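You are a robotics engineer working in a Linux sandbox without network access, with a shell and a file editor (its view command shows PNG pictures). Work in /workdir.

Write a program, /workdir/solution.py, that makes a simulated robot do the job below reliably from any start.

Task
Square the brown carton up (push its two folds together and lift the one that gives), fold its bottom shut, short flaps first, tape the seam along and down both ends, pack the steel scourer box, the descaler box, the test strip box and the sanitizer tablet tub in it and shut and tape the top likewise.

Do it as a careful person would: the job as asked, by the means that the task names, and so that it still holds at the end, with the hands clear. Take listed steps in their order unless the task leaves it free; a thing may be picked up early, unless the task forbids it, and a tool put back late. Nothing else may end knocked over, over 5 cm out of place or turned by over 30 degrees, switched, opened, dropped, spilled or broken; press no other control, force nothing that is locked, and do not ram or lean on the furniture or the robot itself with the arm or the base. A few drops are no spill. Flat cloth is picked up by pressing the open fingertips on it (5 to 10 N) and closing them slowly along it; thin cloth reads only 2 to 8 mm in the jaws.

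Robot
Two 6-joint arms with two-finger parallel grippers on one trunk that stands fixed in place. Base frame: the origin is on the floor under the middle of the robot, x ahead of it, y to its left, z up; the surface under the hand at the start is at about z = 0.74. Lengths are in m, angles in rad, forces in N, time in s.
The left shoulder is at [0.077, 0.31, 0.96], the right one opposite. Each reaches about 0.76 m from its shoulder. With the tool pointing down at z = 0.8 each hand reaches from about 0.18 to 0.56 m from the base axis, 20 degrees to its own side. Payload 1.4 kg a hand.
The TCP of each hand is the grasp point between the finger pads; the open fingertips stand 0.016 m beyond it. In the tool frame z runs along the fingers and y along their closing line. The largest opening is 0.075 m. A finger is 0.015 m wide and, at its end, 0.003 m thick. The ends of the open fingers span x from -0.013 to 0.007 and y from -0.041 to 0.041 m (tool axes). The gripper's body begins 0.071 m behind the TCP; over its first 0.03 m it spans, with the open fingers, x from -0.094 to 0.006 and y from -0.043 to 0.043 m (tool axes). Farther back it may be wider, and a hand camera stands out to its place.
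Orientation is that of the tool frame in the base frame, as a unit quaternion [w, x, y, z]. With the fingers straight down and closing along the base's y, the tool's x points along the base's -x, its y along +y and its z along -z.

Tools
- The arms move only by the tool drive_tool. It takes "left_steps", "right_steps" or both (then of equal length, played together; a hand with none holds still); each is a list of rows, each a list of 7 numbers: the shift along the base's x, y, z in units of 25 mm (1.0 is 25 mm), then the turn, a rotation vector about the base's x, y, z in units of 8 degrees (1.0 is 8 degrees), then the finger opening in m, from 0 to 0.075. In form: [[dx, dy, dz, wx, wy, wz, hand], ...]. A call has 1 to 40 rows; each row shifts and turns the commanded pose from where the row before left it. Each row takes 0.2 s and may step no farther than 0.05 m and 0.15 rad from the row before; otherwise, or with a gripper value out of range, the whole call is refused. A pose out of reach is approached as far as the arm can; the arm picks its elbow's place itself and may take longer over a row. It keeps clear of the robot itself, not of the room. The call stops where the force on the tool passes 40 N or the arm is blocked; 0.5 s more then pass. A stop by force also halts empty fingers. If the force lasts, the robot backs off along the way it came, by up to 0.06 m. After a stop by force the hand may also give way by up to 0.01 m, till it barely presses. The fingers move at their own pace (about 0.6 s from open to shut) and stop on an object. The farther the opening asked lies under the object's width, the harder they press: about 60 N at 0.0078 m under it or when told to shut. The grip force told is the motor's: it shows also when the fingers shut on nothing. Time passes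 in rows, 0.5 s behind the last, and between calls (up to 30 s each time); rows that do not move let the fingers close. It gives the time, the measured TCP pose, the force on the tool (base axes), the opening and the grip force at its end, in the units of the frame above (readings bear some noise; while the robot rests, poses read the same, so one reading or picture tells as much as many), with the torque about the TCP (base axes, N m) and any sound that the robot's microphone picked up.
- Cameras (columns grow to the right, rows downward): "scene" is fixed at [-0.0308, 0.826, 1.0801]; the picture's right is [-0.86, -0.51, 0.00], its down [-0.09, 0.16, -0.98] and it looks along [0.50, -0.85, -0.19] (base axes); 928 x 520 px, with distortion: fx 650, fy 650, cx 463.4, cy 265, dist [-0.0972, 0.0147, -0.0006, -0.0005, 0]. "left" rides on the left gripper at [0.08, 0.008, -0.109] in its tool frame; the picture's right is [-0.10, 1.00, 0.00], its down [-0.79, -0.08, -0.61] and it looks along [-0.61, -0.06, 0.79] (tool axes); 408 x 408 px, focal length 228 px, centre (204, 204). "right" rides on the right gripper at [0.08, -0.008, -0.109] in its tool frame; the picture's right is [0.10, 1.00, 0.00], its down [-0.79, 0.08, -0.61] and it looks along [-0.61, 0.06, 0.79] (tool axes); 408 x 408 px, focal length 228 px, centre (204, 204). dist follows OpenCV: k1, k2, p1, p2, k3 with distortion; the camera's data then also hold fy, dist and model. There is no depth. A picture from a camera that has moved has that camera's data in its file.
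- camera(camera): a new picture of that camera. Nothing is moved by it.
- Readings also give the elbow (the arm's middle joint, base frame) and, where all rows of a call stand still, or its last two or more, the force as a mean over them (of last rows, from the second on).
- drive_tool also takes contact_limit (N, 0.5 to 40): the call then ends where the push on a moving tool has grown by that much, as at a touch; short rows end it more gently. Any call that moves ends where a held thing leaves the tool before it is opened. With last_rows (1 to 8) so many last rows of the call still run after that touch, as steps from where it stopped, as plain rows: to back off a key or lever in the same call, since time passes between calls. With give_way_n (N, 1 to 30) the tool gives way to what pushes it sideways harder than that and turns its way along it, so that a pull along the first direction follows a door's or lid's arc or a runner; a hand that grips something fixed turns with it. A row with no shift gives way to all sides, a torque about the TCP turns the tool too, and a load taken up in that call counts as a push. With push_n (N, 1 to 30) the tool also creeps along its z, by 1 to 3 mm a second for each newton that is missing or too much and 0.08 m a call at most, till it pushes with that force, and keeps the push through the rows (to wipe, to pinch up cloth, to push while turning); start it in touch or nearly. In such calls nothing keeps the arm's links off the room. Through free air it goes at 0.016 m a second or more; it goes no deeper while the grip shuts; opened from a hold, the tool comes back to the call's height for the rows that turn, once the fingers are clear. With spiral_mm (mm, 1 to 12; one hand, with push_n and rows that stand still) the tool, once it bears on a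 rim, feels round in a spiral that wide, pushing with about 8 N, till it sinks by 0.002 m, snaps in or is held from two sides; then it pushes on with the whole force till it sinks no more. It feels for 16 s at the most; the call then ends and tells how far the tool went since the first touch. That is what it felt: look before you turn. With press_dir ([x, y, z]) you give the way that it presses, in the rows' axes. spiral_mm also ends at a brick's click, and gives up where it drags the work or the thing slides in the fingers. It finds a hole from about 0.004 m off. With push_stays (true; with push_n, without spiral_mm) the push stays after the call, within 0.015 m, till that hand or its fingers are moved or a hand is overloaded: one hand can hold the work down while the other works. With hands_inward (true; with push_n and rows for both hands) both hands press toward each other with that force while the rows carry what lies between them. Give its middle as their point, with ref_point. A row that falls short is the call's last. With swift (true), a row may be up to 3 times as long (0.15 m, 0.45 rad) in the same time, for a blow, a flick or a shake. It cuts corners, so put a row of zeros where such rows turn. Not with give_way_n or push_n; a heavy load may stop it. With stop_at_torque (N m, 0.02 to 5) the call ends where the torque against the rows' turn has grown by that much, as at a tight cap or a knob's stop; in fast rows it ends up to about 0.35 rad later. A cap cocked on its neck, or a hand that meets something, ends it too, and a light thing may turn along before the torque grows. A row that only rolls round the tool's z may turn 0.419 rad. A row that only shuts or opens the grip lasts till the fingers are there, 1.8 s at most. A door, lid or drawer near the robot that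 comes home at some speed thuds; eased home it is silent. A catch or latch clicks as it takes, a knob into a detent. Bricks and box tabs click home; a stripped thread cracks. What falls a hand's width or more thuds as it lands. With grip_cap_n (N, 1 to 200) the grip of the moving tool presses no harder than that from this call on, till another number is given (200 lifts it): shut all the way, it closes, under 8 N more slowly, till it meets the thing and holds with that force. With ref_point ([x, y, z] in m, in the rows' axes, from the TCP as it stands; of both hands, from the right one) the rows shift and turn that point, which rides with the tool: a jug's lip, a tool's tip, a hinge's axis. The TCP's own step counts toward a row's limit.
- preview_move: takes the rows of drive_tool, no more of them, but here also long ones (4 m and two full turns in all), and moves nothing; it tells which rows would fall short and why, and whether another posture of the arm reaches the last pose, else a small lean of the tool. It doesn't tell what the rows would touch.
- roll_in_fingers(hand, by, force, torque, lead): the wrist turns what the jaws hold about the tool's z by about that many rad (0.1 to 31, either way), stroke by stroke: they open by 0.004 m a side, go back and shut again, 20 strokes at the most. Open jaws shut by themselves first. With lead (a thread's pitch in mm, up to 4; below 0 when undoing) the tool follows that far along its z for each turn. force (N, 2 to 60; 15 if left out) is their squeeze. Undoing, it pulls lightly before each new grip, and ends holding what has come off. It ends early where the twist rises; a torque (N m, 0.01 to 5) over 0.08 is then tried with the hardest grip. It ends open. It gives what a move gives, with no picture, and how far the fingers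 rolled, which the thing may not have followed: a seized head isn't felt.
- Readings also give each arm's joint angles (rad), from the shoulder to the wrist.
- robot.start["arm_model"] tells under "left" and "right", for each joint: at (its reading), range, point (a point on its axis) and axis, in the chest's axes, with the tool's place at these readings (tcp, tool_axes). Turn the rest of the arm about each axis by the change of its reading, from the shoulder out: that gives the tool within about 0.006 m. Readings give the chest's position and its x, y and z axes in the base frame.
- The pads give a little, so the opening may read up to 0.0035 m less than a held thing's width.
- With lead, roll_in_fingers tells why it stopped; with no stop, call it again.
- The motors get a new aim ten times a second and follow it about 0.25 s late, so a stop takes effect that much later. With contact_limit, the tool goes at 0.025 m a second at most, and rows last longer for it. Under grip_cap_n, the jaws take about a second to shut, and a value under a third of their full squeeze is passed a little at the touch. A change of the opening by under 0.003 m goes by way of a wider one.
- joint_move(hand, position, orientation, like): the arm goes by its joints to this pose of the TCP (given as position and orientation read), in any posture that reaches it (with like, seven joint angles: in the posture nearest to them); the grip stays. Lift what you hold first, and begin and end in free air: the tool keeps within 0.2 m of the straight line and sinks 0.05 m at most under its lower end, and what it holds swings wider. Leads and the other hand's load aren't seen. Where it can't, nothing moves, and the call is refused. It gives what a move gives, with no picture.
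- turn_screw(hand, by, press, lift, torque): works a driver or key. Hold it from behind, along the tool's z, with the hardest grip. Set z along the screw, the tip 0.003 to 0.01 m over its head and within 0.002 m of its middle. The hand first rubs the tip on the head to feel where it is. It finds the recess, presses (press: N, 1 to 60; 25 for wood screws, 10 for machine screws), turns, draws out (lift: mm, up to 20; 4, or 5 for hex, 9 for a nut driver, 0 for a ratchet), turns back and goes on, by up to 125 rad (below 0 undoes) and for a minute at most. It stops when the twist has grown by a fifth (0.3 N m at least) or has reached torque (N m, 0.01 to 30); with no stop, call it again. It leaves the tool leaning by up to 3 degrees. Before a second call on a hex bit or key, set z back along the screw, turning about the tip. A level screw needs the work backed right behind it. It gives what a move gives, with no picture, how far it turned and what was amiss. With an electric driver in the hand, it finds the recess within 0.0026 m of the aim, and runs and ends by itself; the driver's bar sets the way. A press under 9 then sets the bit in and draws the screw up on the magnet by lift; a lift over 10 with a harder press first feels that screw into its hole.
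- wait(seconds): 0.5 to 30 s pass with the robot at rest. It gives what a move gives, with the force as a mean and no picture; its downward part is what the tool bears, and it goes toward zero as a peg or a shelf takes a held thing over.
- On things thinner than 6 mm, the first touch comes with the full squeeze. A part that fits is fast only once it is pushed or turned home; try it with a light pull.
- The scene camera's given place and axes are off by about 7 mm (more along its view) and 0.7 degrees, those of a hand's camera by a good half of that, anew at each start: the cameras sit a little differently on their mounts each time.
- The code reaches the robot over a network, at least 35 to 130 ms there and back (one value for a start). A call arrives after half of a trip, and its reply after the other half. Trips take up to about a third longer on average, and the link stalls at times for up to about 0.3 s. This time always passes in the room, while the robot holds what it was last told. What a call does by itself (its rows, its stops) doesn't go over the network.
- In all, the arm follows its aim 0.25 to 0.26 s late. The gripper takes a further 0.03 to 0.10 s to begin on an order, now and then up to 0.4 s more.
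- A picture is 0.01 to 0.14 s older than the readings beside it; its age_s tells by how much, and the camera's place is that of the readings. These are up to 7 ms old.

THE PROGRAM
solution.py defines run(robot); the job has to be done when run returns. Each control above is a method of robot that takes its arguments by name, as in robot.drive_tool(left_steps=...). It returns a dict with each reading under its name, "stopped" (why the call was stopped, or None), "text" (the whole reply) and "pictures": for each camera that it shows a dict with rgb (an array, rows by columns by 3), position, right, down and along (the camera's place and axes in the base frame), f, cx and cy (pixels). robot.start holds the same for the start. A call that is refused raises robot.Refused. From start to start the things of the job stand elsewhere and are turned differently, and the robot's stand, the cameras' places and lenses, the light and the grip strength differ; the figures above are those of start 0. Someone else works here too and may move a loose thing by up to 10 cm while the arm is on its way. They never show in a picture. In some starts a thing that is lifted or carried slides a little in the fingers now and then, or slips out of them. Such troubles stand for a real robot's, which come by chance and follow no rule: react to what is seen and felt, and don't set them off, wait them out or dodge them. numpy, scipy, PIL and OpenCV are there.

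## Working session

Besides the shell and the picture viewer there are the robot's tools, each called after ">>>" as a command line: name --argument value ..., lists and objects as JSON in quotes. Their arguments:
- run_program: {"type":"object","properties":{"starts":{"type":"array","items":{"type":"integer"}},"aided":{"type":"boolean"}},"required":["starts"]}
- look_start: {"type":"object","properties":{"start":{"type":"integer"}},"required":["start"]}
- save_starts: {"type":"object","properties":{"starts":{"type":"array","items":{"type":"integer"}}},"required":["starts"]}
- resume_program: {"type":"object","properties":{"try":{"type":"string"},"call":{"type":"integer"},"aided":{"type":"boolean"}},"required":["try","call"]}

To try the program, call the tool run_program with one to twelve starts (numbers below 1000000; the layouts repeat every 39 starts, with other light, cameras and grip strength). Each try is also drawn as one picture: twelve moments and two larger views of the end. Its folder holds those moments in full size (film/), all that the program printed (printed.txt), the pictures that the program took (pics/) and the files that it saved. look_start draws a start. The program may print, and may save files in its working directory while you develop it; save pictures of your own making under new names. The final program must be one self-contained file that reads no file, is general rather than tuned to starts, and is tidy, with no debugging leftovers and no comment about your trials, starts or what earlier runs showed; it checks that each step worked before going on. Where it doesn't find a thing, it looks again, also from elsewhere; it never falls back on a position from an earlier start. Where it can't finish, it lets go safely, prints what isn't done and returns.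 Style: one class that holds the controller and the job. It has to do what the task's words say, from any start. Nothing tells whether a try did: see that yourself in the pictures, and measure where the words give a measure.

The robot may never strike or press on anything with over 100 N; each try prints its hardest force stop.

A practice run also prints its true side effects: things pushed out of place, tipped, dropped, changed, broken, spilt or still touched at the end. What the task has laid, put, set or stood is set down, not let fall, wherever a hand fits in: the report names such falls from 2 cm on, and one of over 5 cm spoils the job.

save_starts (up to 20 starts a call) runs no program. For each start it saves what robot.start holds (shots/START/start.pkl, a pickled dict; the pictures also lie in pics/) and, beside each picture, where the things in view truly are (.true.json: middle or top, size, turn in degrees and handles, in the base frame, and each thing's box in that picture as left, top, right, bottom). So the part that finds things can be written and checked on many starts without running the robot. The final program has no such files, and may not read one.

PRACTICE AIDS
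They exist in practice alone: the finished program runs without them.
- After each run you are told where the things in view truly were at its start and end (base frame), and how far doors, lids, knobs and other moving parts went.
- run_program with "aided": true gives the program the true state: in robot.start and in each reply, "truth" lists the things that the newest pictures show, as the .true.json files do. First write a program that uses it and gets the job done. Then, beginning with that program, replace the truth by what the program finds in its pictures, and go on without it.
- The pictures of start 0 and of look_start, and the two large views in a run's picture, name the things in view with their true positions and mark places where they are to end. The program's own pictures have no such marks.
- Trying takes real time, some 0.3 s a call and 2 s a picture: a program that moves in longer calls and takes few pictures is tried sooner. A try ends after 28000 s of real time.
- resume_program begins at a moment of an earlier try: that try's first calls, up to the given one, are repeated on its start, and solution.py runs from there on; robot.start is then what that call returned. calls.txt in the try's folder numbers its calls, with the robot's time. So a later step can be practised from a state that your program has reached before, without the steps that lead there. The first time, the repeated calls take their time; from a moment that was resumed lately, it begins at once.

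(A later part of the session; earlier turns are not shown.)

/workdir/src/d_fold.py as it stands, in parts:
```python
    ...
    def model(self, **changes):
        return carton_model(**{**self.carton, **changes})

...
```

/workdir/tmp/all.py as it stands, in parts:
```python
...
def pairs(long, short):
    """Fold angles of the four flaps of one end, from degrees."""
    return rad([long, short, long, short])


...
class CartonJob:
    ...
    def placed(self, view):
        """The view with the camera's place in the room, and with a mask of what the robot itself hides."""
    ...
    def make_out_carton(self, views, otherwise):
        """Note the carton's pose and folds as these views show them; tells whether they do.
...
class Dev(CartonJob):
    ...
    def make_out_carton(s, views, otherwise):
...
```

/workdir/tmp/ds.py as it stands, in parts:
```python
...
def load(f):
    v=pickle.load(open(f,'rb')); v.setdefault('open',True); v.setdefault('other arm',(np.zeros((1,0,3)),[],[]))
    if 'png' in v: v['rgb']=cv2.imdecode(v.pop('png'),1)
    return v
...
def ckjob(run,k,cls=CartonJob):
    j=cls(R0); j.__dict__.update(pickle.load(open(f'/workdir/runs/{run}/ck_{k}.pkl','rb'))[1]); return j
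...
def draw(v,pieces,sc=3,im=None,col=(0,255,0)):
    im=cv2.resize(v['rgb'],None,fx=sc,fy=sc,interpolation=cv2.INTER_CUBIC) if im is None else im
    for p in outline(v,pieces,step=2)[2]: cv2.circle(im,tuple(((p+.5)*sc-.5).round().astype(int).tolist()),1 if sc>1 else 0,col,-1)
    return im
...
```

```bash
cd /workdir; cat src/d_fold.py; cat src/z_dev.py
```

```text
    # ------------------------------------------------------------------ the carton

    def model(self, **changes):
        return carton_model(**{**self.carton, **changes})

    def note_carton(self, **changes):
        """Keep the carton's state, and a block round it for the arms to keep clear of."""
        self.carton.update(changes)
        axes = rz(self.carton['yaw'])
        corners = self.model().reshape(-1, 3) @ axes
        self.obstacles['carton'] = [block(axes @ (corners.max(0) + corners.min(0)) / 2, np.ptp(corners, axis=0), axes)]

    def carton_axes(self):
        """The middle of the walls, the direction along the long walls to the right, and the one away from the robot."""
        return self.model()[::3].mean((0, 1)), heading(self.carton['yaw']), heading(self.carton['yaw'] + np.pi / 2)

    def carton_pose(self):
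        return np.array([self.carton[key] for key in ('x', 'y', 'yaw')])

    def outward(self, hand, point):
        return unit((point - arm_base(hand)) * [1, 1, 0])

    def work_spot(self):
        return self.free_spot((0.26, 0.28), WORK_SPOT, np.array([0.04, 0.05, 0.15]))

    def plan_squaring(self, shift, but):
        """A left fingertip stands against the left fold; the outer right one, in the notch of the right fold, takes that round.

        Before that the two move the carton ahead by `shift`. The left one is lifted for it: pushed along the table, it would jam.
        """
        middle, u, v = self.carton_axes()
        start = max(self.carton['corner'], rad(2))
        #        angle, whether shifted, most push along the rising wall, height on the left
        stages = ((0, 0, 6, 0), (0, 0, 5, 0.004), (0, 1, 5, 0.004), (0, 1, 6, 0), *((angle, 1, 20, 0) for angle in (0, 7, 12, 22, 35, 50, 60)),
                  (68, 1, 7, 0.02), *((angle, 1, 7, 0.032) for angle in (78, 92, 103, 113, 123, 131)), *((angle, 1, 2, 0) for angle in (120, 107, 95)))
        model = functools.cache(self.model)

        def plan(along, away, *lean):
            paths = dict(left=[], right=[])
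            for angle, shifted, most, height in stages:
                t = max(rad(angle), start)
                fold = np.array([middle[0] + shifted * shift, middle[1], TABLE]) - (LENGTH + WIDTH * np.cos(start)) / 2 * u
                wall, way = np.cos(t) * u + np.sin(t) * UP, np.cos(t) * UP - np.sin(t) * u
                push = min(most, np.interp(t, rad([7, 12, 22, 35, 50]), [19, 17, 13, 9, 7]))
                force = (0.6 + 1.5 * min(t, 1)) * min(1, push / 7) * way - push * wall
                x, y, _ = fold + (LENGTH * u + WIDTH * wall) / 2
                there = model(x=x, y=y, corner=t)
                leans = (*blend(lean[:6], np.interp(angle, [60, 80], [0, 1])), *blend(lean[6:], min(t / rad(90), 1)), 20)
                R = [np.c_[v, -u, UP] @ rz(rad(swing)) @ rx(rad(over)) @ ry(-rad(tilt)) @ DOWN for swing, tilt, over in np.reshape(leans, (2, 3))]
                left = dict(p=fold + along * v + height * UP - 0.003 * u, R=R[0], w=0, at=TIP, avoid=there,
                            F=-0.9 * (force @ u) * u - 4 * (height == 0) * UP)
                if angle > 60:
                    left['p'] += height / np.tan(t) * u
                right = dict(p=fold + along * v + (LENGTH - 0.004) * u + (WIDTH - 0.004) * wall + 0.004 * UP, R=R[1], w=OPEN, at=OUTER_TIP, F=force)
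                if not paths['left']:
                    for hand, to, out in (('left', left, -0.006 * u), ('right', right, 0.024 * wall)):
                        paths[hand] = [dict(to, p=to['p'] + out + lift * UP, F=np.zeros(3)) for lift in (0.05, 0.003)]
                if angle > 92:
                    left.update(p=fold + away * v - 0.17 * u + 0.09 * UP, F=np.zeros(3))
                paths['left'].append(left)
                paths['right'].append(right)
            return paths

        return self.planned(plan, [0, -0.03, 0, -5 if shift else 18, -31, 0, 18, -40] + [0, 5] * 2, [0.012, 0.03, 5, 16, 3, 15, 16, 8] + [8, 12] * 2, but)

    def seat_fingertips(self, paths, k, wall, height):
        """Push the folds lightly together as at waypoint k, and shift the paths to where they are felt; tells whether they are."""
        notch = np.r_[paths['right'][k]['p'][:2], height]
        self.move(0.005, right=dict(p=notch + 0.012 * wall, at=OUTER_TIP))
        self.settle('right', within=0.0007)
        self.move(0.004, right=dict(p=notch - 0.008 * wall, at=OUTER_TIP))
        self.move(left=dict(F=paths['left'][k]['F'] * [0.7, 0.7, 1], at=TIP), right=dict(F=-6 * wall, at=OUTER_TIP))
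        found = {hand: self.pose(hand, path[k]['at'])[0] - path[k]['p'] for hand, path in paths.items()}
        self.note('found', found['left'], found['right'], 'h', A(self.notch_height, self.pose('right', OUTER_TIP)[0][2] - height))
        if (found['right'] - found['left']) @ wall < -0.013:
            return False
        for hand, path in paths.items():
            for to in path:
                to['p'] = to['p'] + found[hand]
        return True

    def square_up(self):
        """Push the folds together, lift the one that gives and bend it well past square, since the card springs back."""
        middle, u, _ = self.carton_axes()
        start = max(self.carton['corner'], rad(2))
        wall, ajar = np.cos(start) * u + np.sin(start) * UP, start > rad(5)
        shift = max(0, PLATFORM[..., 0].max() + 0.02 - self.model()[..., 0].min())
        try:
            paths = self.plan_squaring(shift, ['carton'])
        except Failed:
            paths = self.plan_squaring(shift, ['carton', *ITEMS])
        self.approach(paths)
        self.follow(paths, 1, 2, step=0.008)
        self.move(left=dict(F=-4 * UP, at=TIP))
        self.move(0.005, right=dict(p=np.r_[paths['right'][1]['p'][:2], TABLE - 0.006], at=OUTER_TIP))
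        base = self.pose('right', OUTER_TIP)[0][2] + ajar * WIDTH * (np.sin(start) - np.sin(rad(1)))
        k = 2 if shift > 0.003 else 5
        for _ in range(5):
            if self.seat_fingertips(paths, k, wall, base + self.notch_height):
                self.follow(paths, k + 1, 8, step=0.005)
                self.follow(paths, 8, 11, step=0.008)
                span = np.subtract(*[(read('right', OUTER_TIP)[0] - read('left', TIP)[0]) @ u for read in (self.pose, self.aimed)])
                self.note('span', A(span))
                if abs(span) < 0.012:
                    break
                self.follow({hand: path[9:4:-1] for hand, path in paths.items()}, step=0.01)
                k, self.notch_height = 5, self.notch_height + (0.003 if ajar else 0.0015 * np.sign(span))
            else:
                self.notch_height -= 0.002
            self.move(0.008, left=dict(F=-4 * UP, at=TIP), right=dict(p=paths['right'][k]['p'] + 0.015 * wall, F=np.zeros(3), at=OUTER_TIP))
        else:
            raise Failed('the fold does not give')
        for first, end in ((11, 14), (14, 16), (16, 20)):
            self.follow(paths, first, end, step=0.01)
        self.reply = self.robot.wait(seconds=8)
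        self.follow(paths, 20)
        self.move(0.008, right=dict(p=paths['right'][-1]['p'] + 0.015 * u + 0.035 * UP, F=np.zeros(3), at=OUTER_TIP))
        x, y, _ = middle + [shift, 0, 0] - WIDTH * np.cos(start) / 2 * u
        self.note_carton(x=x, y=y, corner=rad(90))

    def stand_up(self):
        """The left hand takes the lying carton by the upper one of its near flaps, and tips it over its far edge."""
        roll, first, last = self.carton['roll'], self.carton_pose(), self.work_spot()
        #        share of the way, tilt, lift, gap
        stages = ((0, 0, 0, 0.055), (0, 0, 0, 0), (0.05, 12, 0, 0), (0.2, 25, 0, 0), (0.4, 40, 0.003, 0), (0.6, 55, 0.005, 0), (0.8, 70, 0.005, 0),
                  (1, 83, 0.005, 0), (1, 90, 0.003, 0), (1, 90, 0, 0), (1, 90, 0, 0.06))
        models = [self.model(x=x, y=y, yaw=yaw, roll=roll - rad(tilt)) + lift * UP
                  for share, tilt, lift, _ in stages for x, y, yaw in [first + share * (last - first)]]

        def plan(along, swing, bend):
            path = []
            for (share, tilt, _, gap), there in zip(stages, models):
                axes = rz(first[2] + share * (last - first)[2]) @ rx(-rad(tilt))
                hinge = there[::3].mean((0, 1)) + axes @ [along, -HEIGHT / 2, FLANK - BOARD / 2]
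                flap = axes @ rx(-rad(bend) * (1 - tilt / 90))
                R = frame(flap @ heading(rad(90 - swing)), flap @ heading(rad(180 - swing)))
                path.append(dict(p=hinge - (FLAP - 0.016) * flap[:, 1] - gap * R[:, 2], R=R, w=0.065, avoid=there))
            return dict(left=path)

        self.park('right')
        paths = self.planned(plan, [-0.03, 42, 8], [0.02, 8, 6], but=['carton'])
        for to in paths['left'][2:-1]:
            to['w'] = 0
        self.approach(paths)
        self.follow(paths, 1, 2)
        try:
            self.move(rows=4, left=dict(w=0))
            if not self.grips('left'):
                raise Failed('the flap is not in the fingers')
            self.follow(paths, 2, 9, step=0.02)
            self.follow(paths, 9, 10, step=0.006)
        finally:
            self.move(rows=3, left=dict(w=0.05))
        self.follow(paths, 10)
        self.note_carton(x=last[0], y=last[1], yaw=last[2], roll=roll - np.pi / 2)

    def lay_down(self):
        """Squeeze the end walls, lift the carton and turn its near side up: two left fingertips turn it, a right one is its bearing."""
        roll, first, last = self.carton['roll'], self.carton_pose(), self.work_spot()
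        low, high = self.carton_axes()[0][2], TABLE + 0.185
        down = self.model(roll=roll - np.pi / 2)[::3].mean((0, 1))[2]
        #        height, share of the way, turn, gap, squeeze
        stages = ((low + 0.06, 0, 0, 0.04, 0), (low, 0, 0, 0.02, 0), (low, 0, 0, 0, 0), (low, 0, 0, 0, 8), (low + 0.03, 0, 0, 0, 8),
                  (high - 0.015, 0.1, 15, 0, 8), (high, 0.5, 45, 0, 8), (high - 0.005, 1, 75, 0, 8), (down + 0.02, 1, 90, 0, 8),
                  (down, 1, 90, 0, 8), (down, 1, 90, 0, 0), (down, 1, 90, 0.025, 0), (down + 0.04, 1, 75, 0.05, 0))
        model = functools.cache(self.model)

        def plan(cone, start, *bearing):
            left, right = [], []
            for height, share, turned, gap, squeeze in stages:
                x, y, yaw = first + share * (last - first)
                u, v = heading(yaw), heading(yaw + np.pi / 2)
                p = np.array([x, y, height])
                lean = np.sin(rad(start - turned)) * v - np.cos(rad(start - turned)) * UP
                there = model(x=x, y=y, yaw=yaw, roll=roll - rad(turned))
                there = there + (height - there[::3].mean((0, 1))[2]) * UP * (squeeze > 0)
                left.append(dict(p=p - (END + gap) * u, R=frame(np.cos(rad(cone)) * u + np.sin(rad(cone)) * lean, lean), w=0.06, at=TIP,
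                                 F=squeeze * u, avoid=there))
                right.append(dict(p=p + (END + gap) * u, R=pointing(-u, *blend(bearing, turned / 90)), w=0, at=TIP, F=-squeeze * u, avoid=there))
            return dict(left=left, right=right)

        paths = self.planned(plan, [35, 50] + [35, -45, 0] * 2, [8, 25] + [15, 15, 30] * 2, but=['carton'])
        self.approach(paths)
        self.follow(paths, 1, 2)
        self.follow(paths, 2, 4, step=0.008)
        self.follow(paths, 4, 9, step=0.02)
        self.follow(paths, 9, 12, step=0.008)
        self.follow(paths, 12)
        self.note_carton(x=last[0], y=last[1], yaw=last[2], roll=roll - np.pi / 2)

    def upper_end(self):
        return 'top' if np.cos(self.carton['roll']) > 0 else 'bottom'

    def fold_short_flaps(self, furthest):
        """One hand each bends the short flaps in, well past level, so that they stay about level."""
        middle, u, v = self.carton_axes()
        end = self.upper_end()
        #        angle, gap, push
        stages = ((0, 0.03, 0), (0, 0, 0), (20, 0, 2.5), (45, 0, 5), (75, 0, 4.5), (105, 0, 4.5), (furthest - 20, 0, 4), (furthest, 0, 4),
                  (120, 0, 2), (90, 0, 0), (75, 0.03, 0), (70, 0.1, 0))
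        models = [self.model(**{end: pairs(0, angle + 3)}) for angle, _, _ in stages]

        def plan(*lean):
            paths = {}
            for hand, ends in zip(SIDE, np.reshape(lean, (2, 6))):
                inward, paths[hand] = SIDE[hand] * u, []
                for (angle, gap, push), there in zip(stages, models):
                    flap, face = np.cos(rad(angle)) * UP + np.sin(rad(angle)) * inward, np.sin(rad(angle)) * UP - np.cos(rad(angle)) * inward
                    p = middle + (HEIGHT / 2 - 0.004) * UP - (END - BOARD / 2) * inward + 0.052 * flap + (BOARD / 2 + gap) * face
                    paths[hand].append(dict(p=p, R=pointing(inward, *blend(ends, angle / furthest)), w=0, at=TIP, F=-push * face, avoid=there))
            return paths

        paths = self.planned(plan, [35, 0, 0, 75, 0, 0] * 2, [25, 40, 60, 20, 40, 60] * 2, but=['carton'])
        self.approach(paths)
        self.follow(paths, 1, 8)
        self.reply = self.robot.wait(seconds=8)
        self.follow(paths, 8)
        self.note_carton(**{end: pairs(0, 90)})

    def fold_long_flaps(self):
        """The left hand bends the far flap in, the right hand the near one, just opposite each other."""
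        middle, u, v = self.carton_axes()
        end = self.upper_end()
        #        angle, gap, push
        stages = ((0, 0.025, 0), (0, 0, 0), (10, 0, 5), *((angle, 0, 5.5) for angle in (20, 30, 40, 50, 62, 75, 89)), (70, 0, 2), (53, 0, 0), (50, 0.035, 0))
        models = [self.model(**{end: pairs(angle + 3, 90)}) for angle, _, _ in stages]

        def plan(along, *lean):
            paths = {}
            for hand, ends in zip(SIDE, np.reshape(lean, (2, 6))):
                inward, paths[hand] = -SIDE[hand] * v, []
                for (angle, gap, push), there in zip(stages, models):
                    flap, face = np.cos(rad(angle)) * UP + np.sin(rad(angle)) * inward, np.sin(rad(angle)) * UP - np.cos(rad(angle)) * inward
                    p = middle + HEIGHT / 2 * UP + along * u - (FLANK - BOARD / 2) * inward + 0.06 * flap + (BOARD / 2 + gap) * face
                    paths[hand].append(dict(p=p, R=pointing(SIDE[hand] * u, *blend(ends, angle / 90)), w=0, at=TIP, way=-face, avoid=there,
                                            F=-push * (face + 0.2 * min(1, (90 - angle) / 25) * flap)))
            return paths

        paths = self.planned(plan, [-0.02, 45, -50, 0, 50, -20, 0, 45, -60, 0, 50, -30, 0], [0.02] + [25, 40, 60, 20, 40, 60] * 2, but=['carton'])
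        self.approach(paths)
        self.follow(paths, 1, 2)
        self.settle(*SIDE, within=0.003, tries=2)
        if not self.push(paths, 2, 10):
            self.follow(paths, 1, 2)
            self.follow(paths, 0, 1)
            raise Failed('the long flaps catch on the short ones')
        self.reply = self.robot.wait(seconds=5)
        self.follow(paths, 10)
        self.note_carton(**{end: pairs(50, 90)})

    def turn_round(self):
        """Turn the shut carton by half a turn on the table: two fingertips push it round at opposite corners."""
        left_to_turn = np.pi
        while left_to_turn > rad(6):
            middle, _, _ = self.carton_axes()
            yaw, height = self.carton['yaw'], self.obstacles['carton'][0][:, 2].max() - 0.022
            #           place of the fingertip on the carton, direction of its push
            contacts = [(rz(k * np.pi) @ place, rz(k * np.pi) @ way) for k in (0, 1)
                        for place, way in (([0.085, -FLANK, 0], [0, 1, 0]), ([END, 0.052, 0], [-1, 0, 0]))]
            facing = [(yaw + np.arctan2(-way[1], -way[0])) % (2 * np.pi) for _, way in contacts]
            place, way = contacts[np.argmin(facing)]
            stroke = min(left_to_turn, rad(127) - min(facing))
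            shares = (0, 0, 0, 0.17, 0.33, 0.5, 0.67, 0.83, 1, 1, 1)
            offsets = ((0.02, 0.05), (0.02, 0), *[(0, 0)] * 7, (0.015, 0), (0.02, 0.05))
            models = [self.model(yaw=yaw + share * stroke) for share in shares]

            def plan(*lean):
                paths = {}
                for hand, ends in zip(SIDE, np.reshape(lean, (2, 6))):
                    paths[hand] = []
                    for share, (gap, lift), there in zip(shares, offsets, models):
                        axes = SIDE[hand] * rz(yaw + share * stroke)
                        p = np.r_[middle[:2], height + lift] + axes @ (place - gap * way)
                        paths[hand].append(dict(p=p, R=pointing(self.outward(hand, p), *blend(ends, share)), w=0, at=TIP,
                                                F=0.7 * (gap == 0) * axes @ way, avoid=there))
                return paths

            paths = self.planned(plan, [60, 0, 0] * 4, [20, 40, 50] * 4, but=['carton'])
            self.approach(paths)
            self.follow(paths, 1)
            self.note_carton(yaw=yaw + stroke)
            self.find_carton()
            left_to_turn -= self.carton['yaw'] - yaw
        self.note_carton(yaw=self.carton['yaw'] - np.pi)

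import pickle, os, sys, traceback, time
np.set_printoptions(precision=4, suppress=True, linewidth=200)
LOG = open('log.txt', 'a', buffering=1) if not globals().get('OFFLINE') else open(os.devnull, 'w')
def mm(v): return np.round(np.asarray(v) * 1e3).astype(int).tolist()
def dg(v): return np.round(np.degrees(v)).astype(int).tolist()
class Spy:
    def __init__(s, r, n): s.r = r; s.n = n; s.start = r.start; s.Refused = r.Refused; s.last = []; s.t = 0
    def __getattr__(s, k):
        def f(**kw):
            o = getattr(s.r, k)(**kw); s.n += 1; s.t = o.get('t', s.t)
            if k == 'camera': s.last.append(o)
            else:
                s.last = []
                extra = [l for l in o['text'].split('\n') if not l.startswith(('left_', 'right_', 't:', 'chest', 'stops so far', 'stopped in', 'left joints', 'right joints'))]
                extra = [l for l in extra if 'heard' not in l or re.sub(r'heard|rip|snap|at|[^a-z]', '', l)]
                if extra or o['stopped']: print('  >>', s.n, o['stopped'] or '', *extra, file=LOG)
            return o
        return f
def caller(k=2):
    f = sys._getframe(k)
    while f.f_code.co_name in ('follow', 'look_at', '<listcomp>', 'approach', 'look', 'planned', 'choose', 'f'): f = f.f_back
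    return f.f_code.co_name
class Dev(CartonJob):
    dry = False; trust = True; hover = False
    def grips(s, h): return s.dry or CartonJob.grips(s, h)
    def note(s, *a): print('  ', s.robot.n, *[mm(x) if isinstance(x, np.ndarray) else x for x in a], file=LOG)
    def ck(s, name):
        d = {k: v for k, v in s.__dict__.items() if k not in ('robot', 'lacks')}
        if not s.dry: pickle.dump((s.robot.n, d), open(f'ck_{name}.pkl', 'wb'))
        print('CK', name, s.robot.n, 't=%.0f' % s.robot.t, file=LOG)
    def things(s): return {t['name'].replace('brown carton', 'bc'): t for o in s.robot.last for t in o.get('truth', [])}
    def snap(s, *cams):
        for c in cams: s.robot.camera(camera=c)
        return s.things()
    def look(s, hand):
        if s.dry: return dict(hand=hand)
        v = CartonJob.look(s, hand); T = {t['name'].replace('brown carton', 'bc'): t for t in s.robot.last[-1].get('truth', [])}
        d = {k: x for k, x in v.items() if k not in ('chroma', 'hidden', 'rgb')}
        pickle.dump(dict(d, png=cv2.imencode('.png', v['rgb'])[1], truth=T, carton=dict(s.carton), errors=s.errors, gunpose=s.gun, items=dict(s.items), grasp=s.grasp, tag=caller(), n=s.robot.n), open('view_%04d.pkl' % s.robot.n, 'wb')); return v
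    def st(s, tag, *hands, at=(0, 0, 0)):
        for h in hands:
            p, R = s.pose(h, at); p1, R1 = s.aimed(h, at)
            s.note(tag, h[0], p, 'e', p - p1, dg(turn_vector(R @ R1.T)), 'F', s.reply[h + '_wrist_force'], 'w', s.reply[h + '_width'])
    def follow(s, paths, first=0, last=None, step=0.015):
        CartonJob.follow(s, paths, first, last, step)
        if not s.dry: s.note(caller(), first, last, *[x for h, p in paths.items() for at in [p[first:last][-1].get('at', (0, 0, 0))] for x in (h[0], s.pose(h, at)[0] - s.aimed(h, at)[0])])
    def push(s, paths, first=0, last=None, **k):
        n = s.robot.n; ok = CartonJob.push(s, paths, first, last, **k)
        if not s.dry: s.note('push', ok, s.robot.n - n, 'calls', *[x for h, p in paths.items() for to in [p[first:last][-1]] for x in (h[0], s.pose(h, to['at'])[0] - to['p'], np.round(s.wrench[h][:3], 1).tolist())])
        return ok
    def approach(s, paths):
        CartonJob.approach(s, paths)
        if s.hover and not s.dry: s.look('left')
    def choose(s, plan, usual, *a, **k):
        t = time.time(); x, worst = CartonJob.choose(s, plan, usual, *a, **k); name = getattr(plan, 'func', plan).__qualname__.split('.')[1]
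        s.worst = getattr(s, 'worst', {}); why = s.why(plan(*x), k.get('but', a[1] if len(a) > 1 else ())) if worst > .6 else ''
        if name != 'plan_carry': s.worst[name] = max(s.worst.get(name, (0, '')), (worst, why))
        if name not in ('travel', 'plan_carry', 'look_at', 'hold_flaps', 'back_carton') or worst > .7 and name != 'plan_carry' or worst < .9 and name == 'plan_carry': s.note('plan', name, *(['%.3g' % v for v in x] if name != 'travel' else []), '| %.2f %.1fs' % (worst, time.time() - t), why)
        return x, worst
    def why(s, paths, but):
        s.shortfalls(paths, s.slabs(*but))
        out = [(l.max(), f'{k if isinstance(k, str) else k[0][0] + " " + k[1]} {[int(i) for i in np.unravel_index(l.argmax(), l.shape)]}') for k, l in s.lacks.items() if l.size]
        return '; '.join('%s %.1f' % (n, v) for v, n in sorted(out)[::-1][:2])
    def attempt(s, step, *a):
        def logged(*a):
            try: step(*a)
            except Failed as e: s.note('FAILED', step.__name__, e, [(f.name, f.lineno) for f in traceback.extract_tb(e.__traceback__)][1:]); print(s.robot.n, step.__name__, end=' '); raise
        return CartonJob.attempt(s, logged, *a)
    def true_carton(s, T):
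        c = dict(s.carton); p = None
        for a, b in (('bc left wall', 'bc right wall'), ('bc', 'bc back wall')):
            if a in T and b in T: p = (np.array(T[a]['centre']) + T[b]['centre']) / 2
        if p is None or 'bc' not in T: return None
        yaw = rad(T['bc']['yaw']); c.update(x=p[0], y=p[1], yaw=yaw + np.pi * np.round((c['yaw'] - yaw) / np.pi), z=p[2])
        for n in ('left', 'right'):
            if f'bc {n} wall' in T: c['corner'] = rad(T[f'bc {n} wall']['now'])
        for end in ('bottom', 'top'):
            f = lambda *ns: [T[f'bc {n} {end} flap']['now'] for n in ns if f'bc {n} {end} flap' in T]
            c[end] = pairs(*[np.mean(f(*ns) or [np.degrees(c[end][k])]) for k, ns in enumerate((('front', 'back'), ('left', 'right')))])
        return c
    def make_out_carton(s, views, otherwise):
        if s.dry: return True
        t = time.process_time(); was = dict(s.carton); ok = CartonJob.make_out_carton(s, views, otherwise); t = time.process_time() - t; got = dict(s.carton); s.carton = was
        T = s.snap('scene') if s.robot.last and 'truth' in s.robot.last[-1] else {}; c = s.true_carton(T); s.carton = got
        end = s.upper_end(); s.note('carton', ok, int(s.info[0]), float(s.info[1]), '%.1fs' % t, 'at', mm([got['x'], got['y']]), dg([got['yaw'], got['roll'], got['corner']]), dg(got[end]), 'moved', mm([got['x'] - was['x'], got['y'] - was['y']]), dg(got['yaw'] - was['yaw']))
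        if c:
            z = c.pop('z'); pickle.dump((T, c, [otherwise]), open('true_%04d.pkl' % s.robot.n, 'wb'))
            s.note('   true: err', mm([got['x'] - c['x'], got['y'] - c['y']]), dg([got['yaw'] - c['yaw'], got['corner'] - c['corner']]), 'z', mm(z - carton_model(**c)[::3].mean((0, 1))[2]), {n[3:].replace(' flap', '').replace('bottom', 'b'): round(t['now']) for n, t in sorted(T.items()) if t.get('now', 0) > 3 and n not in ('bc back wall', 'bc right wall')})
            if not s.trust:
                c['roll'] = min([was['roll']] + [o['roll'] for o in otherwise if 'roll' in o], key=lambda r: abs(z - carton_model(**dict(c, roll=r))[::3].mean((0, 1))[2]))
                s.note_carton(**c); return True
        return ok
    def make_out_gun(s, views, near):
        if s.dry: return True
        ok = CartonJob.make_out_gun(s, views, near); t = s.things().get('red tape gun')
        s.note('gun', ok, caller(3), *([s.gun[:2], dg(s.gun[2]), 'moved', s.gun[:2] - near[:2]] if ok else []), *(['err', s.gun[:2] - t['centre'][:2], dg(s.gun[2] - rad(t['yaw'])), 'tilt', t['tilt']] if ok and t else []))
        return ok
    def make_out_item(s, views, name, **k):
        if s.dry: return True
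        was = s.items.get(name); ok = CartonJob.make_out_item(s, views, name, **k); t = s.things().get(name)
        if ok and s.items[name] is not was or caller() == 'carry_item':
            p, yaw, size = s.items[name]
            s.note('item', name[:8], ok, caller(), p[:2], dg(yaw), 'SIDE' * (size != ITEMS[name]), *(['moved', (p - was[0])[:2]] if was else []), *(['err', p[:2] - t['centre'][:2], round((np.degrees(yaw) - t['yaw'] + 90) % 180 - 90)] if t else []))
        return ok
    def carry_item(s, name, hand, path):
        ok = CartonJob.carry_item(s, name, hand, path)
        if ok and not s.dry:
            t = s.snap(hand).get(name); m, u, v = s.carton_axes()
            if t: s.note('set down', name[:8], hand, np.array(t['centre']), 'in carton', (t['centre'] - m) @ np.c_[u, v], round((t['yaw'] - np.degrees(s.carton['yaw']) + 90) % 180 - 90), 'tilt', t['tilt'])
        return ok
    def move(s, *a, **k):
        n = s.rips; CartonJob.move(s, *a, **k); c = caller()
        if c in ('tape_seam', 'tape_end') and not s.dry and isinstance(k.get('right'), dict):
            to = k['right']; top, way = s.seam(); ax = np.c_[way, np.cross(UP, way), UP]
            s.note(c, (to['p'] - top) @ ax, 'e', (s.pose('right', to['at'])[0] - to['p']) @ ax, 'l', (s.pose('left', TIP)[0] - s.aimed('left', TIP)[0]) @ ax, 'w', s.reply['right_width'], 'rips', s.rips - n)
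        if s.dry and c in ('tape_seam', 'tape_end'): s.rips += 1
    def chain(s, first=0, last=None):
        for k, (name, step, *a) in list(enumerate(s.stages()))[first:last]:
            s.stage = name; print('==', k, name, file=LOG); step(*a); s.ck(k + 1)
def which(j):
    p = j.robot.start['right_position']
    return min(range(39), key=lambda k: np.abs(np.subtract(pickle.load(open(f'/workdir/shots/{k}/start.pkl', 'rb'))['right_position'], p)).sum())
def Rx(d): return rx(rad(d))
def Ry(d): return ry(rad(d))
def Rz(d): return rz(rad(d))
def A(*x): return np.array(x, float)
def run(robot):
    n = 0; d = None
    if RESUME: n, d = pickle.load(open('/workdir/runs/%s/ck_%s.pkl' % RESUME, 'rb'))
    j = Dev(Spy(robot, n))
    if d: j.__dict__.update(d); j.reply = robot.start if 'left_position' in robot.start else j.reply
    try: script(j); print('done', j.robot.n)
    except Exception as e: print(traceback.format_exc(), file=LOG); print('END', j.robot.n, getattr(j, 'stage', ''), repr(e))
```

```bash
cd /workdir; for s in 0 2 11 16; do echo "#### $s"; awk '/== 5/,0' runs/064_start$s/log.txt | grep -v '^ *move' | cut -c1-220 | head -30; ls runs/064_start$s/view_* | tail -8 | tr '\n' ' '; echo; done
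```

```text
#### 0
== 5 taping its bottom
   101 gun True take_gun [388, -578] 42 moved [-2, -3] err [-7, 2] 0 tilt 0
   106 hold_flaps 1 2 l [1, 1, 0]
   109 push True 3 calls l [-6, 7, -2] [0.0, 0.0, -7.7]
   112 tape_seam [-80, 0, 13] e [-9, -5, 3] l [8, 2, -3] w 0.0218 rips 1
   113 tape_seam [-35, 0, 13] e [-6, -6, 3] l [8, 2, -2] w 0.0218 rips 2
   114 tape_seam [15, 0, 13] e [-7, -4, 3] l [8, 2, -1] w 0.0218 rips 1
   116 tape_seam [-80, 0, 70] e [-7, -6, 4] l [8, 1, -1] w 0.0218 rips 0
   121 carton True 118 0.65 0.2s at [409, -186] [-72, -180, 88] [93, 90, 20, 90] moved [5, 0] 0
   121    true: err [-1, 13] [1, 0] z -1 {'back b': 90, 'front b': 90, 'left b': 102, 'left wall': 88, 'right b': 96}
   121 FAILED tape_seam the tape does not hold the flaps [('tape_seam', 1388)]
   127 carton True 128 0.63 0.2s at [409, -187] [-73, -180, 87] [30, 90, 20, 90] moved [0, -2] 0
   127    true: err [-1, 12] [0, 0] z -1 {'back b': 90, 'front b': 90, 'left b': 102, 'left wall': 88}
   129 hold_flaps 1 2 l [-1, 3, -2]
   132 push True 3 calls l [-7, 5, -2] [0.0, 0.0, -7.0]
   135 tape_seam [-80, 0, 13] e [-7, -3, 3] l [7, 5, -2] w 0.0218 rips 1
   136 tape_seam [-35, 0, 13] e [-5, -5, 3] l [7, 5, -2] w 0.0218 rips 1
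   137 tape_seam [15, 0, 13] e [-5, -4, 3] l [6, 5, -2] w 0.0218 rips 2
   139 tape_seam [-80, 0, 70] e [-5, -5, 5] l [6, 5, -2] w 0.0218 rips 0
   144 carton True 118 0.58 0.2s at [421, -199] [-73, -180, 88] [30, 90, 30, 90] moved [12, -12] -1
   144    true: err [2, 14] [1, 0] z -1 {'back b': 90, 'front b': 90, 'left b': 102, 'left wall': 88}
   144 FAILED tape_seam the tape does not hold the flaps [('tape_seam', 1388)]
   150 carton True 125 0.61 0.2s at [419, -203] [-74, -180, 87] [30, 90, 20, 90] moved [-2, -3] 0
   150    true: err [-1, 10] [0, 0] z -1 {'back b': 90, 'front b': 90, 'left b': 102, 'left wall': 88}
   152 hold_flaps 1 2 l [-1, 1, -7]
   155 push True 3 calls l [-8, 7, -2] [0.0, 0.0, -7.0]
   158 tape_seam [-80, 0, 13] e [-4, -4, 2] l [9, 6, -2] w 0.0218 rips 1
   159 tape_seam [-35, 0, 13] e [-5, -4, 4] l [9, 6, -2] w 0.0218 rips 1
   160 tape_seam [15, 0, 13] e [-3, -3, 4] l [9, 6, -2] w 0.0218 rips 2
   162 tape_seam [-80, 0, 70] e [-6, -4, 4] l [8, 6, -2] w 0.0218 rips 0
runs/064_start0/view_0098.pkl runs/064_start0/view_0101.pkl runs/064_start0/view_0120.pkl runs/064_start0/view_0126.pkl runs/064_start0/view_0143.pkl runs/064_start0/view_0149.pkl runs/064_start0/view_0166.pkl runs/064_start0/view_0172.pkl 
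#### 2
== 5 taping its bottom
   104 gun True take_gun [378, -604] 38 moved [-2, -1] err [-3, -1] 0 tilt 0
   112 hold_flaps 1 2 l [0, 2, -2]
   115 push True 3 calls l [-3, 7, -2] [0.0, 0.0, -7.3]
   118 tape_seam [-80, 0, 13] e [-5, -1, -1] l [7, 0, -2] w 0.0218 rips 1
   119 tape_seam [-35, 0, 13] e [-3, -1, -1] l [7, 0, -2] w 0.0218 rips 2
   120 tape_seam [15, 0, 13] e [-6, 0, -1] l [7, 0, -2] w 0.0218 rips 1
   122 tape_seam [-80, 0, 70] e [-3, -6, 3] l [7, 1, -2] w 0.0218 rips 0
   127 carton True 133 0.73 0.2s at [371, -186] [-75, -180, 88] [93, 90, 94, 82] moved [3, -2] -1
   127    true: err [4, 4] [1, 0] z -1 {'back b': 90, 'front b': 91, 'left b': 101, 'left wall': 89, 'right b': 97}
   129 back_carton 1 None l [-2, 3, -1]
   132 tape_end [-136, 0, -65] e [-7, -5, 6] l [5, 0, -3] w 0.0218 rips 0
   133 tape_end [-136, 0, -65] e [3, -1, 1] l [0, 0, -2] w 0.0218 rips 0
   134 tape_end [-136, 0, -35] e [5, 1, -3] l [0, 0, -2] w 0.0218 rips 1
   135 tape_end [-136, 0, -1] e [5, 2, -5] l [0, 0, -2] w 0.0218 rips 1
   136 tape_end [-132, 0, 11] e [27, -6, 3] l [1, -1, -3] w 0.0218 rips 1
   137 tape_end [-120, 0, 13] e [11, -6, 2] l [2, -1, -3] w 0.0218 rips 0
   138 tape_end [-115, 0, 13] e [8, -2, -1] l [2, -1, -3] w 0.0218 rips 0
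   139 tape_end [-73, 0, 13] e [-2, 1, -1] l [2, -1, -3] w 0.0218 rips 1
   140 tape_end [-73, 0, 13] e [-3, -2, 2] l [2, -1, -3] w 0.0218 rips 0
   152 carton True 303 0.77 0.3s at [369, -185] [-75, -180, 90] [96, 90, 96, 90] moved [-3, 1] 0
   152    true: err [2, 1] [0, 1] z -1 {'back b': 90, 'front b': 91, 'left b': 101, 'left wall': 89, 'right b': 97}
   152 plan turn_round 53.4 -27.8 -58.1 44.7 -8.86 -2.15 31.4 32.2 -1.65 53.3 23.1 55.9 | 0.19 4.5s 
   154 turn_round 1 None l [1, 0, -2] r [0, 1, -4]
   158 carton True 248 0.61 0.3s at [372, -180] [40, -180, 89] [96, 90, 92, 91] moved [4, 5] 3
   158    true: err [2, 1] [0, 1] z -1 {'back b': 90, 'front b': 91, 'left b': 101, 'left wall': 89, 'right b': 97}
   158 plan turn_round 38.9 -57.1 -8.24 47 -19.3 -9.03 46.7 38.8 13.4 48 18.9 55.3 | 0.24 0.8s 
   160 turn_round 1 None l [1, -1, -1] r [1, 0, -4]
   164 carton True 228 0.64 0.3s at [370, -178] [112, -180, 90] [97, 91, 97, 91] moved [-2, 2] 7
   164    true: err [1, 5] [0, 2] z -1 {'back b': 90, 'front b': 90, 'left b': 101, 'left wall': 89, 'right b': 97}
runs/064_start2/view_0163.pkl runs/064_start2/view_0166.pkl runs/064_start2/view_0180.pkl runs/064_start2/view_0186.pkl runs/064_start2/view_0203.pkl runs/064_start2/view_0209.pkl runs/064_start2/view_0226.pkl runs/064_start2/view_0232.pkl 
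#### 11
== 5 taping its bottom
   111 gun True take_gun [389, -579] 40 moved [-1, -4] err [-20, 0] -2 tilt 0
   118 hold_flaps 1 2 l [0, -2, 0]
   121 push True 3 calls l [-5, 3, 0] [0.0, 0.0, -7.9]
   124 tape_seam [-80, 0, 13] e [-5, -1, 0] l [4, 4, 1] w 0.0218 rips 1
   125 tape_seam [-35, 0, 13] e [-3, -2, 1] l [4, 4, 1] w 0.0218 rips 2
   126 tape_seam [15, 0, 13] e [-4, -1, 1] l [4, 4, 1] w 0.0218 rips 1
   128 tape_seam [-80, 0, 70] e [-4, -5, 2] l [4, 4, 1] w 0.0218 rips 0
   133 carton True 183 0.85 0.2s at [405, -192] [-73, -180, 87] [30, 90, 20, 90] moved [3, -4] 1
   133    true: err [-2, 2] [0, 0] z -1 {'back b': 90, 'front b': 90, 'left b': 101, 'left wall': 88, 'right b': 92}
   133 FAILED tape_seam the tape does not hold the flaps [('tape_seam', 1388)]
   139 carton True 186 0.91 0.2s at [408, -192] [-73, -180, 87] [30, 90, 20, 90] moved [3, 0] 0
   139    true: err [1, 2] [0, 0] z -1 {'back b': 90, 'front b': 90, 'left b': 101, 'left wall': 88}
   141 hold_flaps 1 2 l [-2, 1, -1]
   144 push True 3 calls l [-2, 3, 1] [0.0, 0.0, -7.0]
   147 tape_seam [-80, 0, 13] e [-5, -1, 1] l [3, 1, 1] w 0.0218 rips 1
   148 tape_seam [-35, 0, 13] e [-5, -4, 1] l [4, 2, 0] w 0.0218 rips 1
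   149 tape_seam [15, 0, 13] e [-4, -2, 2] l [4, 2, 0] w 0.0218 rips 2
   151 tape_seam [-80, 0, 70] e [-4, -5, 2] l [3, 2, 0] w 0.0218 rips 0
   156 carton True 171 0.81 0.2s at [415, -209] [-74, -180, 88] [30, 90, 20, 90] moved [7, -18] -1
   156    true: err [-2, 1] [0, 0] z -1 {'back b': 90, 'front b': 90, 'left b': 101, 'left wall': 88}
   156 FAILED tape_seam the tape does not hold the flaps [('tape_seam', 1388)]
   162 carton True 177 0.83 0.2s at [414, -210] [-74, -180, 87] [30, 90, 20, 90] moved [-1, -1] 0
   162    true: err [-3, 0] [0, 0] z -1 {'back b': 90, 'front b': 90, 'left b': 101, 'left wall': 88}
   164 hold_flaps 1 2 l [-1, 1, -6]
   167 push True 3 calls l [-4, 8, 1] [0.0, 0.0, -7.0]
   170 tape_seam [-80, 0, 13] e [-7, -3, 1] l [9, 1, 1] w 0.0218 rips 1
   171 tape_seam [-35, 0, 13] e [-6, -3, 1] l [9, 2, 1] w 0.0218 rips 1
   172 tape_seam [15, 0, 13] e [-6, -3, 2] l [9, 2, 1] w 0.0218 rips 1
   174 tape_seam [-80, 0, 70] e [-6, -5, 1] l [8, 2, 1] w 0.0218 rips 0
runs/064_start11/view_0108.pkl runs/064_start11/view_0111.pkl runs/064_start11/view_0132.pkl runs/064_start11/view_0138.pkl runs/064_start11/view_0155.pkl runs/064_start11/view_0161.pkl runs/064_start11/view_0178.pkl runs/064_start11/view_0184.pkl 
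#### 16
== 5 taping its bottom
   103 gun True take_gun [376, -582] 40 moved [-4, -7] err [-7, -2] -2 tilt 0
   108 hold_flaps 1 2 l [-1, 0, -1]
   111 push True 3 calls l [-3, 5, -1] [0.0, 0.0, -7.5]
   114 tape_seam [-80, 0, 13] e [-7, -3, 2] l [5, 1, -1] w 0.0218 rips 1
   115 tape_seam [-35, 0, 13] e [-7, -4, 2] l [5, 1, -1] w 0.0218 rips 1
   116 tape_seam [15, 0, 13] e [-7, -4, 2] l [5, 2, -2] w 0.0218 rips 2
   118 tape_seam [-80, 0, 70] e [-6, -4, 3] l [5, 1, -2] w 0.0218 rips 0
   123 carton True 138 0.72 0.2s at [429, -214] [-74, -180, 88] [30, 90, 90, 90] moved [2, 2] 1
   123    true: err [1, 5] [0, 0] z -1 {'back b': 90, 'front b': 90, 'left b': 98, 'left wall': 88, 'right b': 92}
   123 FAILED tape_seam the tape does not hold the flaps [('tape_seam', 1388)]
   129 carton True 135 0.62 0.2s at [432, -214] [-74, -180, 88] [30, 90, 30, 90] moved [3, 0] 0
   129    true: err [4, 6] [0, 0] z -1 {'back b': 90, 'front b': 90, 'left b': 98, 'left wall': 88, 'right b': 92}
   131 hold_flaps 1 2 l [-2, 2, -9]
   134 push True 3 calls l [-8, 9, -1] [0.0, 0.0, -7.0]
   137 tape_seam [-80, 0, 13] e [-4, -3, 2] l [11, 5, -2] w 0.0218 rips 1
   138 tape_seam [-35, 0, 13] e [-5, -5, 2] l [11, 5, -2] w 0.0218 rips 1
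   139 tape_seam [15, 0, 13] e [-4, -5, 2] l [11, 5, -1] w 0.0218 rips 2
   141 tape_seam [-80, 0, 70] e [-4, -5, 4] l [11, 6, -2] w 0.0218 rips 0
   146 carton True 158 0.72 0.2s at [437, -227] [-74, -180, 88] [30, 90, 30, 90] moved [4, -13] 0
   146    true: err [1, 5] [0, 0] z -1 {'back b': 90, 'front b': 90, 'left b': 98, 'left wall': 88, 'right b': 92}
   146 FAILED tape_seam the tape does not hold the flaps [('tape_seam', 1388)]
   152 carton True 126 0.58 0.2s at [437, -228] [-74, -180, 88] [30, 90, 30, 90] moved [0, -1] -1
   152    true: err [1, 4] [0, 0] z -1 {'back b': 90, 'front b': 90, 'left b': 98, 'left wall': 88, 'right b': 92}
   154 hold_flaps 1 2 l [-1, 1, -8]
   157 push True 3 calls l [-3, 10, -1] [0.0, 0.0, -7.0]
   160 tape_seam [-80, 0, 13] e [-8, -4, 2] l [10, 0, -1] w 0.0218 rips 1
   161 tape_seam [-35, 0, 13] e [-8, -4, 3] l [10, 0, -1] w 0.0218 rips 2
   162 tape_seam [15, 0, 13] e [-7, -5, 2] l [11, 1, -1] w 0.0218 rips 1
   164 tape_seam [-80, 0, 70] e [-5, -6, 3] l [11, 1, -1] w 0.0218 rips 0
runs/064_start16/view_0100.pkl runs/064_start16/view_0103.pkl runs/064_start16/view_0122.pkl runs/064_start16/view_0128.pkl runs/064_start16/view_0145.pkl runs/064_start16/view_0151.pkl runs/064_start16/view_0168.pkl runs/064_start16/view_0174.pkl 
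```

```bash
cd /workdir; cat tmp/t4.py; cat tmp/hd.py; cat > tmp/v1.py <<'E'
exec(open('/workdir/tmp/ds.py').read())
ims=[]
for run,n in (('064_start0',120),('064_start11',132),('064_start16',122),('064_start2',126)):
    j=ckjob(run,5); v=load(f'runs/{run}/view_{n:04d}.pkl'); j.errors=v['errors']; v=j.placed(v)
    T,c,_=pickle.load(open(f'runs/{run}/true_{n+1:04d}.pkl','rb'))
    j.carton=dict(v['carton'])
    j.make_out_carton([v],[dict(bottom=pairs(50,90))])
    im=draw(v,j.model(),2); 
    ims.append(im)
cv2.imwrite('tmp/o.png',np.vstack([np.hstack(ims[:2]),np.hstack(ims[2:])])[...,::-1])
E
python3 tmp/v1.py
```

```text
exec(open('/workdir/tmp/ds.py').read())
for run in ('058_start29','058_start5','058_start8','058_start16','058_start13','057_start8'):
    j=ckjob(run,1); V=[v for v in views(run)]
    for f in sorted(glob.glob(f'/workdir/runs/{run}/true_*.pkl')):
        n=int(f[-8:-4]); T,c,(o,)=pickle.load(open(f,'rb')); W=[v for v in V if n-3<v['n']<n]
        for v in W: v.pop('gun',0)
        W=[j.placed(v) for v in W]; j.carton=dict(W[0]['carton']); j.squared=not any('corner' in x for x in o)
        ok=j.make_out_carton(W,o); g=j.carton
        print(f'{run[4:]} {n} {ok} {j.info[0]} {j.info[1]}',mm([g['x']-c['x'],g['y']-c['y']]),dg([g['yaw']-c['yaw'],g['corner']-c['corner']]),end=' | ')
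    print()
import os; os.environ["OPENBLAS_NUM_THREADS"]="1"
import sys,glob
RESUME=None; OFFLINE=True
exec(compile(''.join(open(f).read() for f in sorted(glob.glob('/workdir/src/[a-z]_*.py'))),'/workdir/tmp/all.py','exec')); open('/workdir/tmp/all.py','w').write(''.join(open(f).read() for f in sorted(glob.glob('/workdir/src/[a-z]_*.py'))))
class R0: start=pickle.load(open('/workdir/shots/8/start.pkl','rb'))
L=pickle.load(open('/workdir/tmp/lay.pkl','rb'))
def parked(j):
    for h in SIDE: j.aim[h]=rad([25*SIDE[h],0,78,72,0,0])
def gripped():
    f=sys._getframe()
    while f:
        if f.f_code.co_name=='take_gun': return .022
        if 'size' in f.f_locals and f.f_code.co_name=='carry_item': return f.f_locals['size'][1]
        f=f.f_back
    return 0.
class Fake:
    Refused=RuntimeError; time=0
    def __init__(s,k=8): s.start=pickle.load(open(f'/workdir/shots/{k}/start.pkl','rb'))
    def state(s):
        o=dict(s.start,stopped=None,text='t:',t=s.time); J=s.J
        for h,sd in SIDE.items():
            a=J.aim[h]; g=-sd; o[h+'_joint angles']=[g*a[0],a[1],0,a[2],a[3],np.pi/2-g*a[4],g*a[5]]; o[h+'_width']=max(J.opening[h],gripped())
        return o
    def drive_tool(s,**k): s.time+=.6+.2*max(len(v) for n,v in k.items() if 'steps' in n); return s.state()
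    def wait(s,seconds): s.time+=seconds; return s.state()
    def joint_move(s,**k): return s.state()
    def camera(s,camera): return s.start
def dryjob(k,cls=None):
    r=Fake(k); j=r.J=(cls or Dev)(Spy(r,0)); j.dry=True; T=L[k]; parked(j); j.reply=r.state()
    for h in SIDE: j.command[h]=forward(h,j.aim[h])[:2]
    x,y=T['m'][:2]; j.note_carton(x=x,y=y,yaw=rad(T['yaw']),roll=-np.pi/2,corner=rad(2),bottom=np.zeros(4),top=np.zeros(4))
    for n in ITEMS: j.note_item(n,A(*T[n]['centre'][:2],TABLE),rad(T[n]['yaw']),ITEMS[n])
    g=T.get('red tape gun',{}); j.note_gun(A(*g['centre'][:2],rad(g['yaw'])) if 'centre' in g else A(x+.04,y-.28,0))
    t=T.get('blue tea towel',{}); j.edge=max(.162,t['centre'][0]-.192 if 'centre' in t else x-.2); j.obstacles['leaflet']=leaflet(max(x+.25,.575),y-.03,-np.pi/2)
    return j
```

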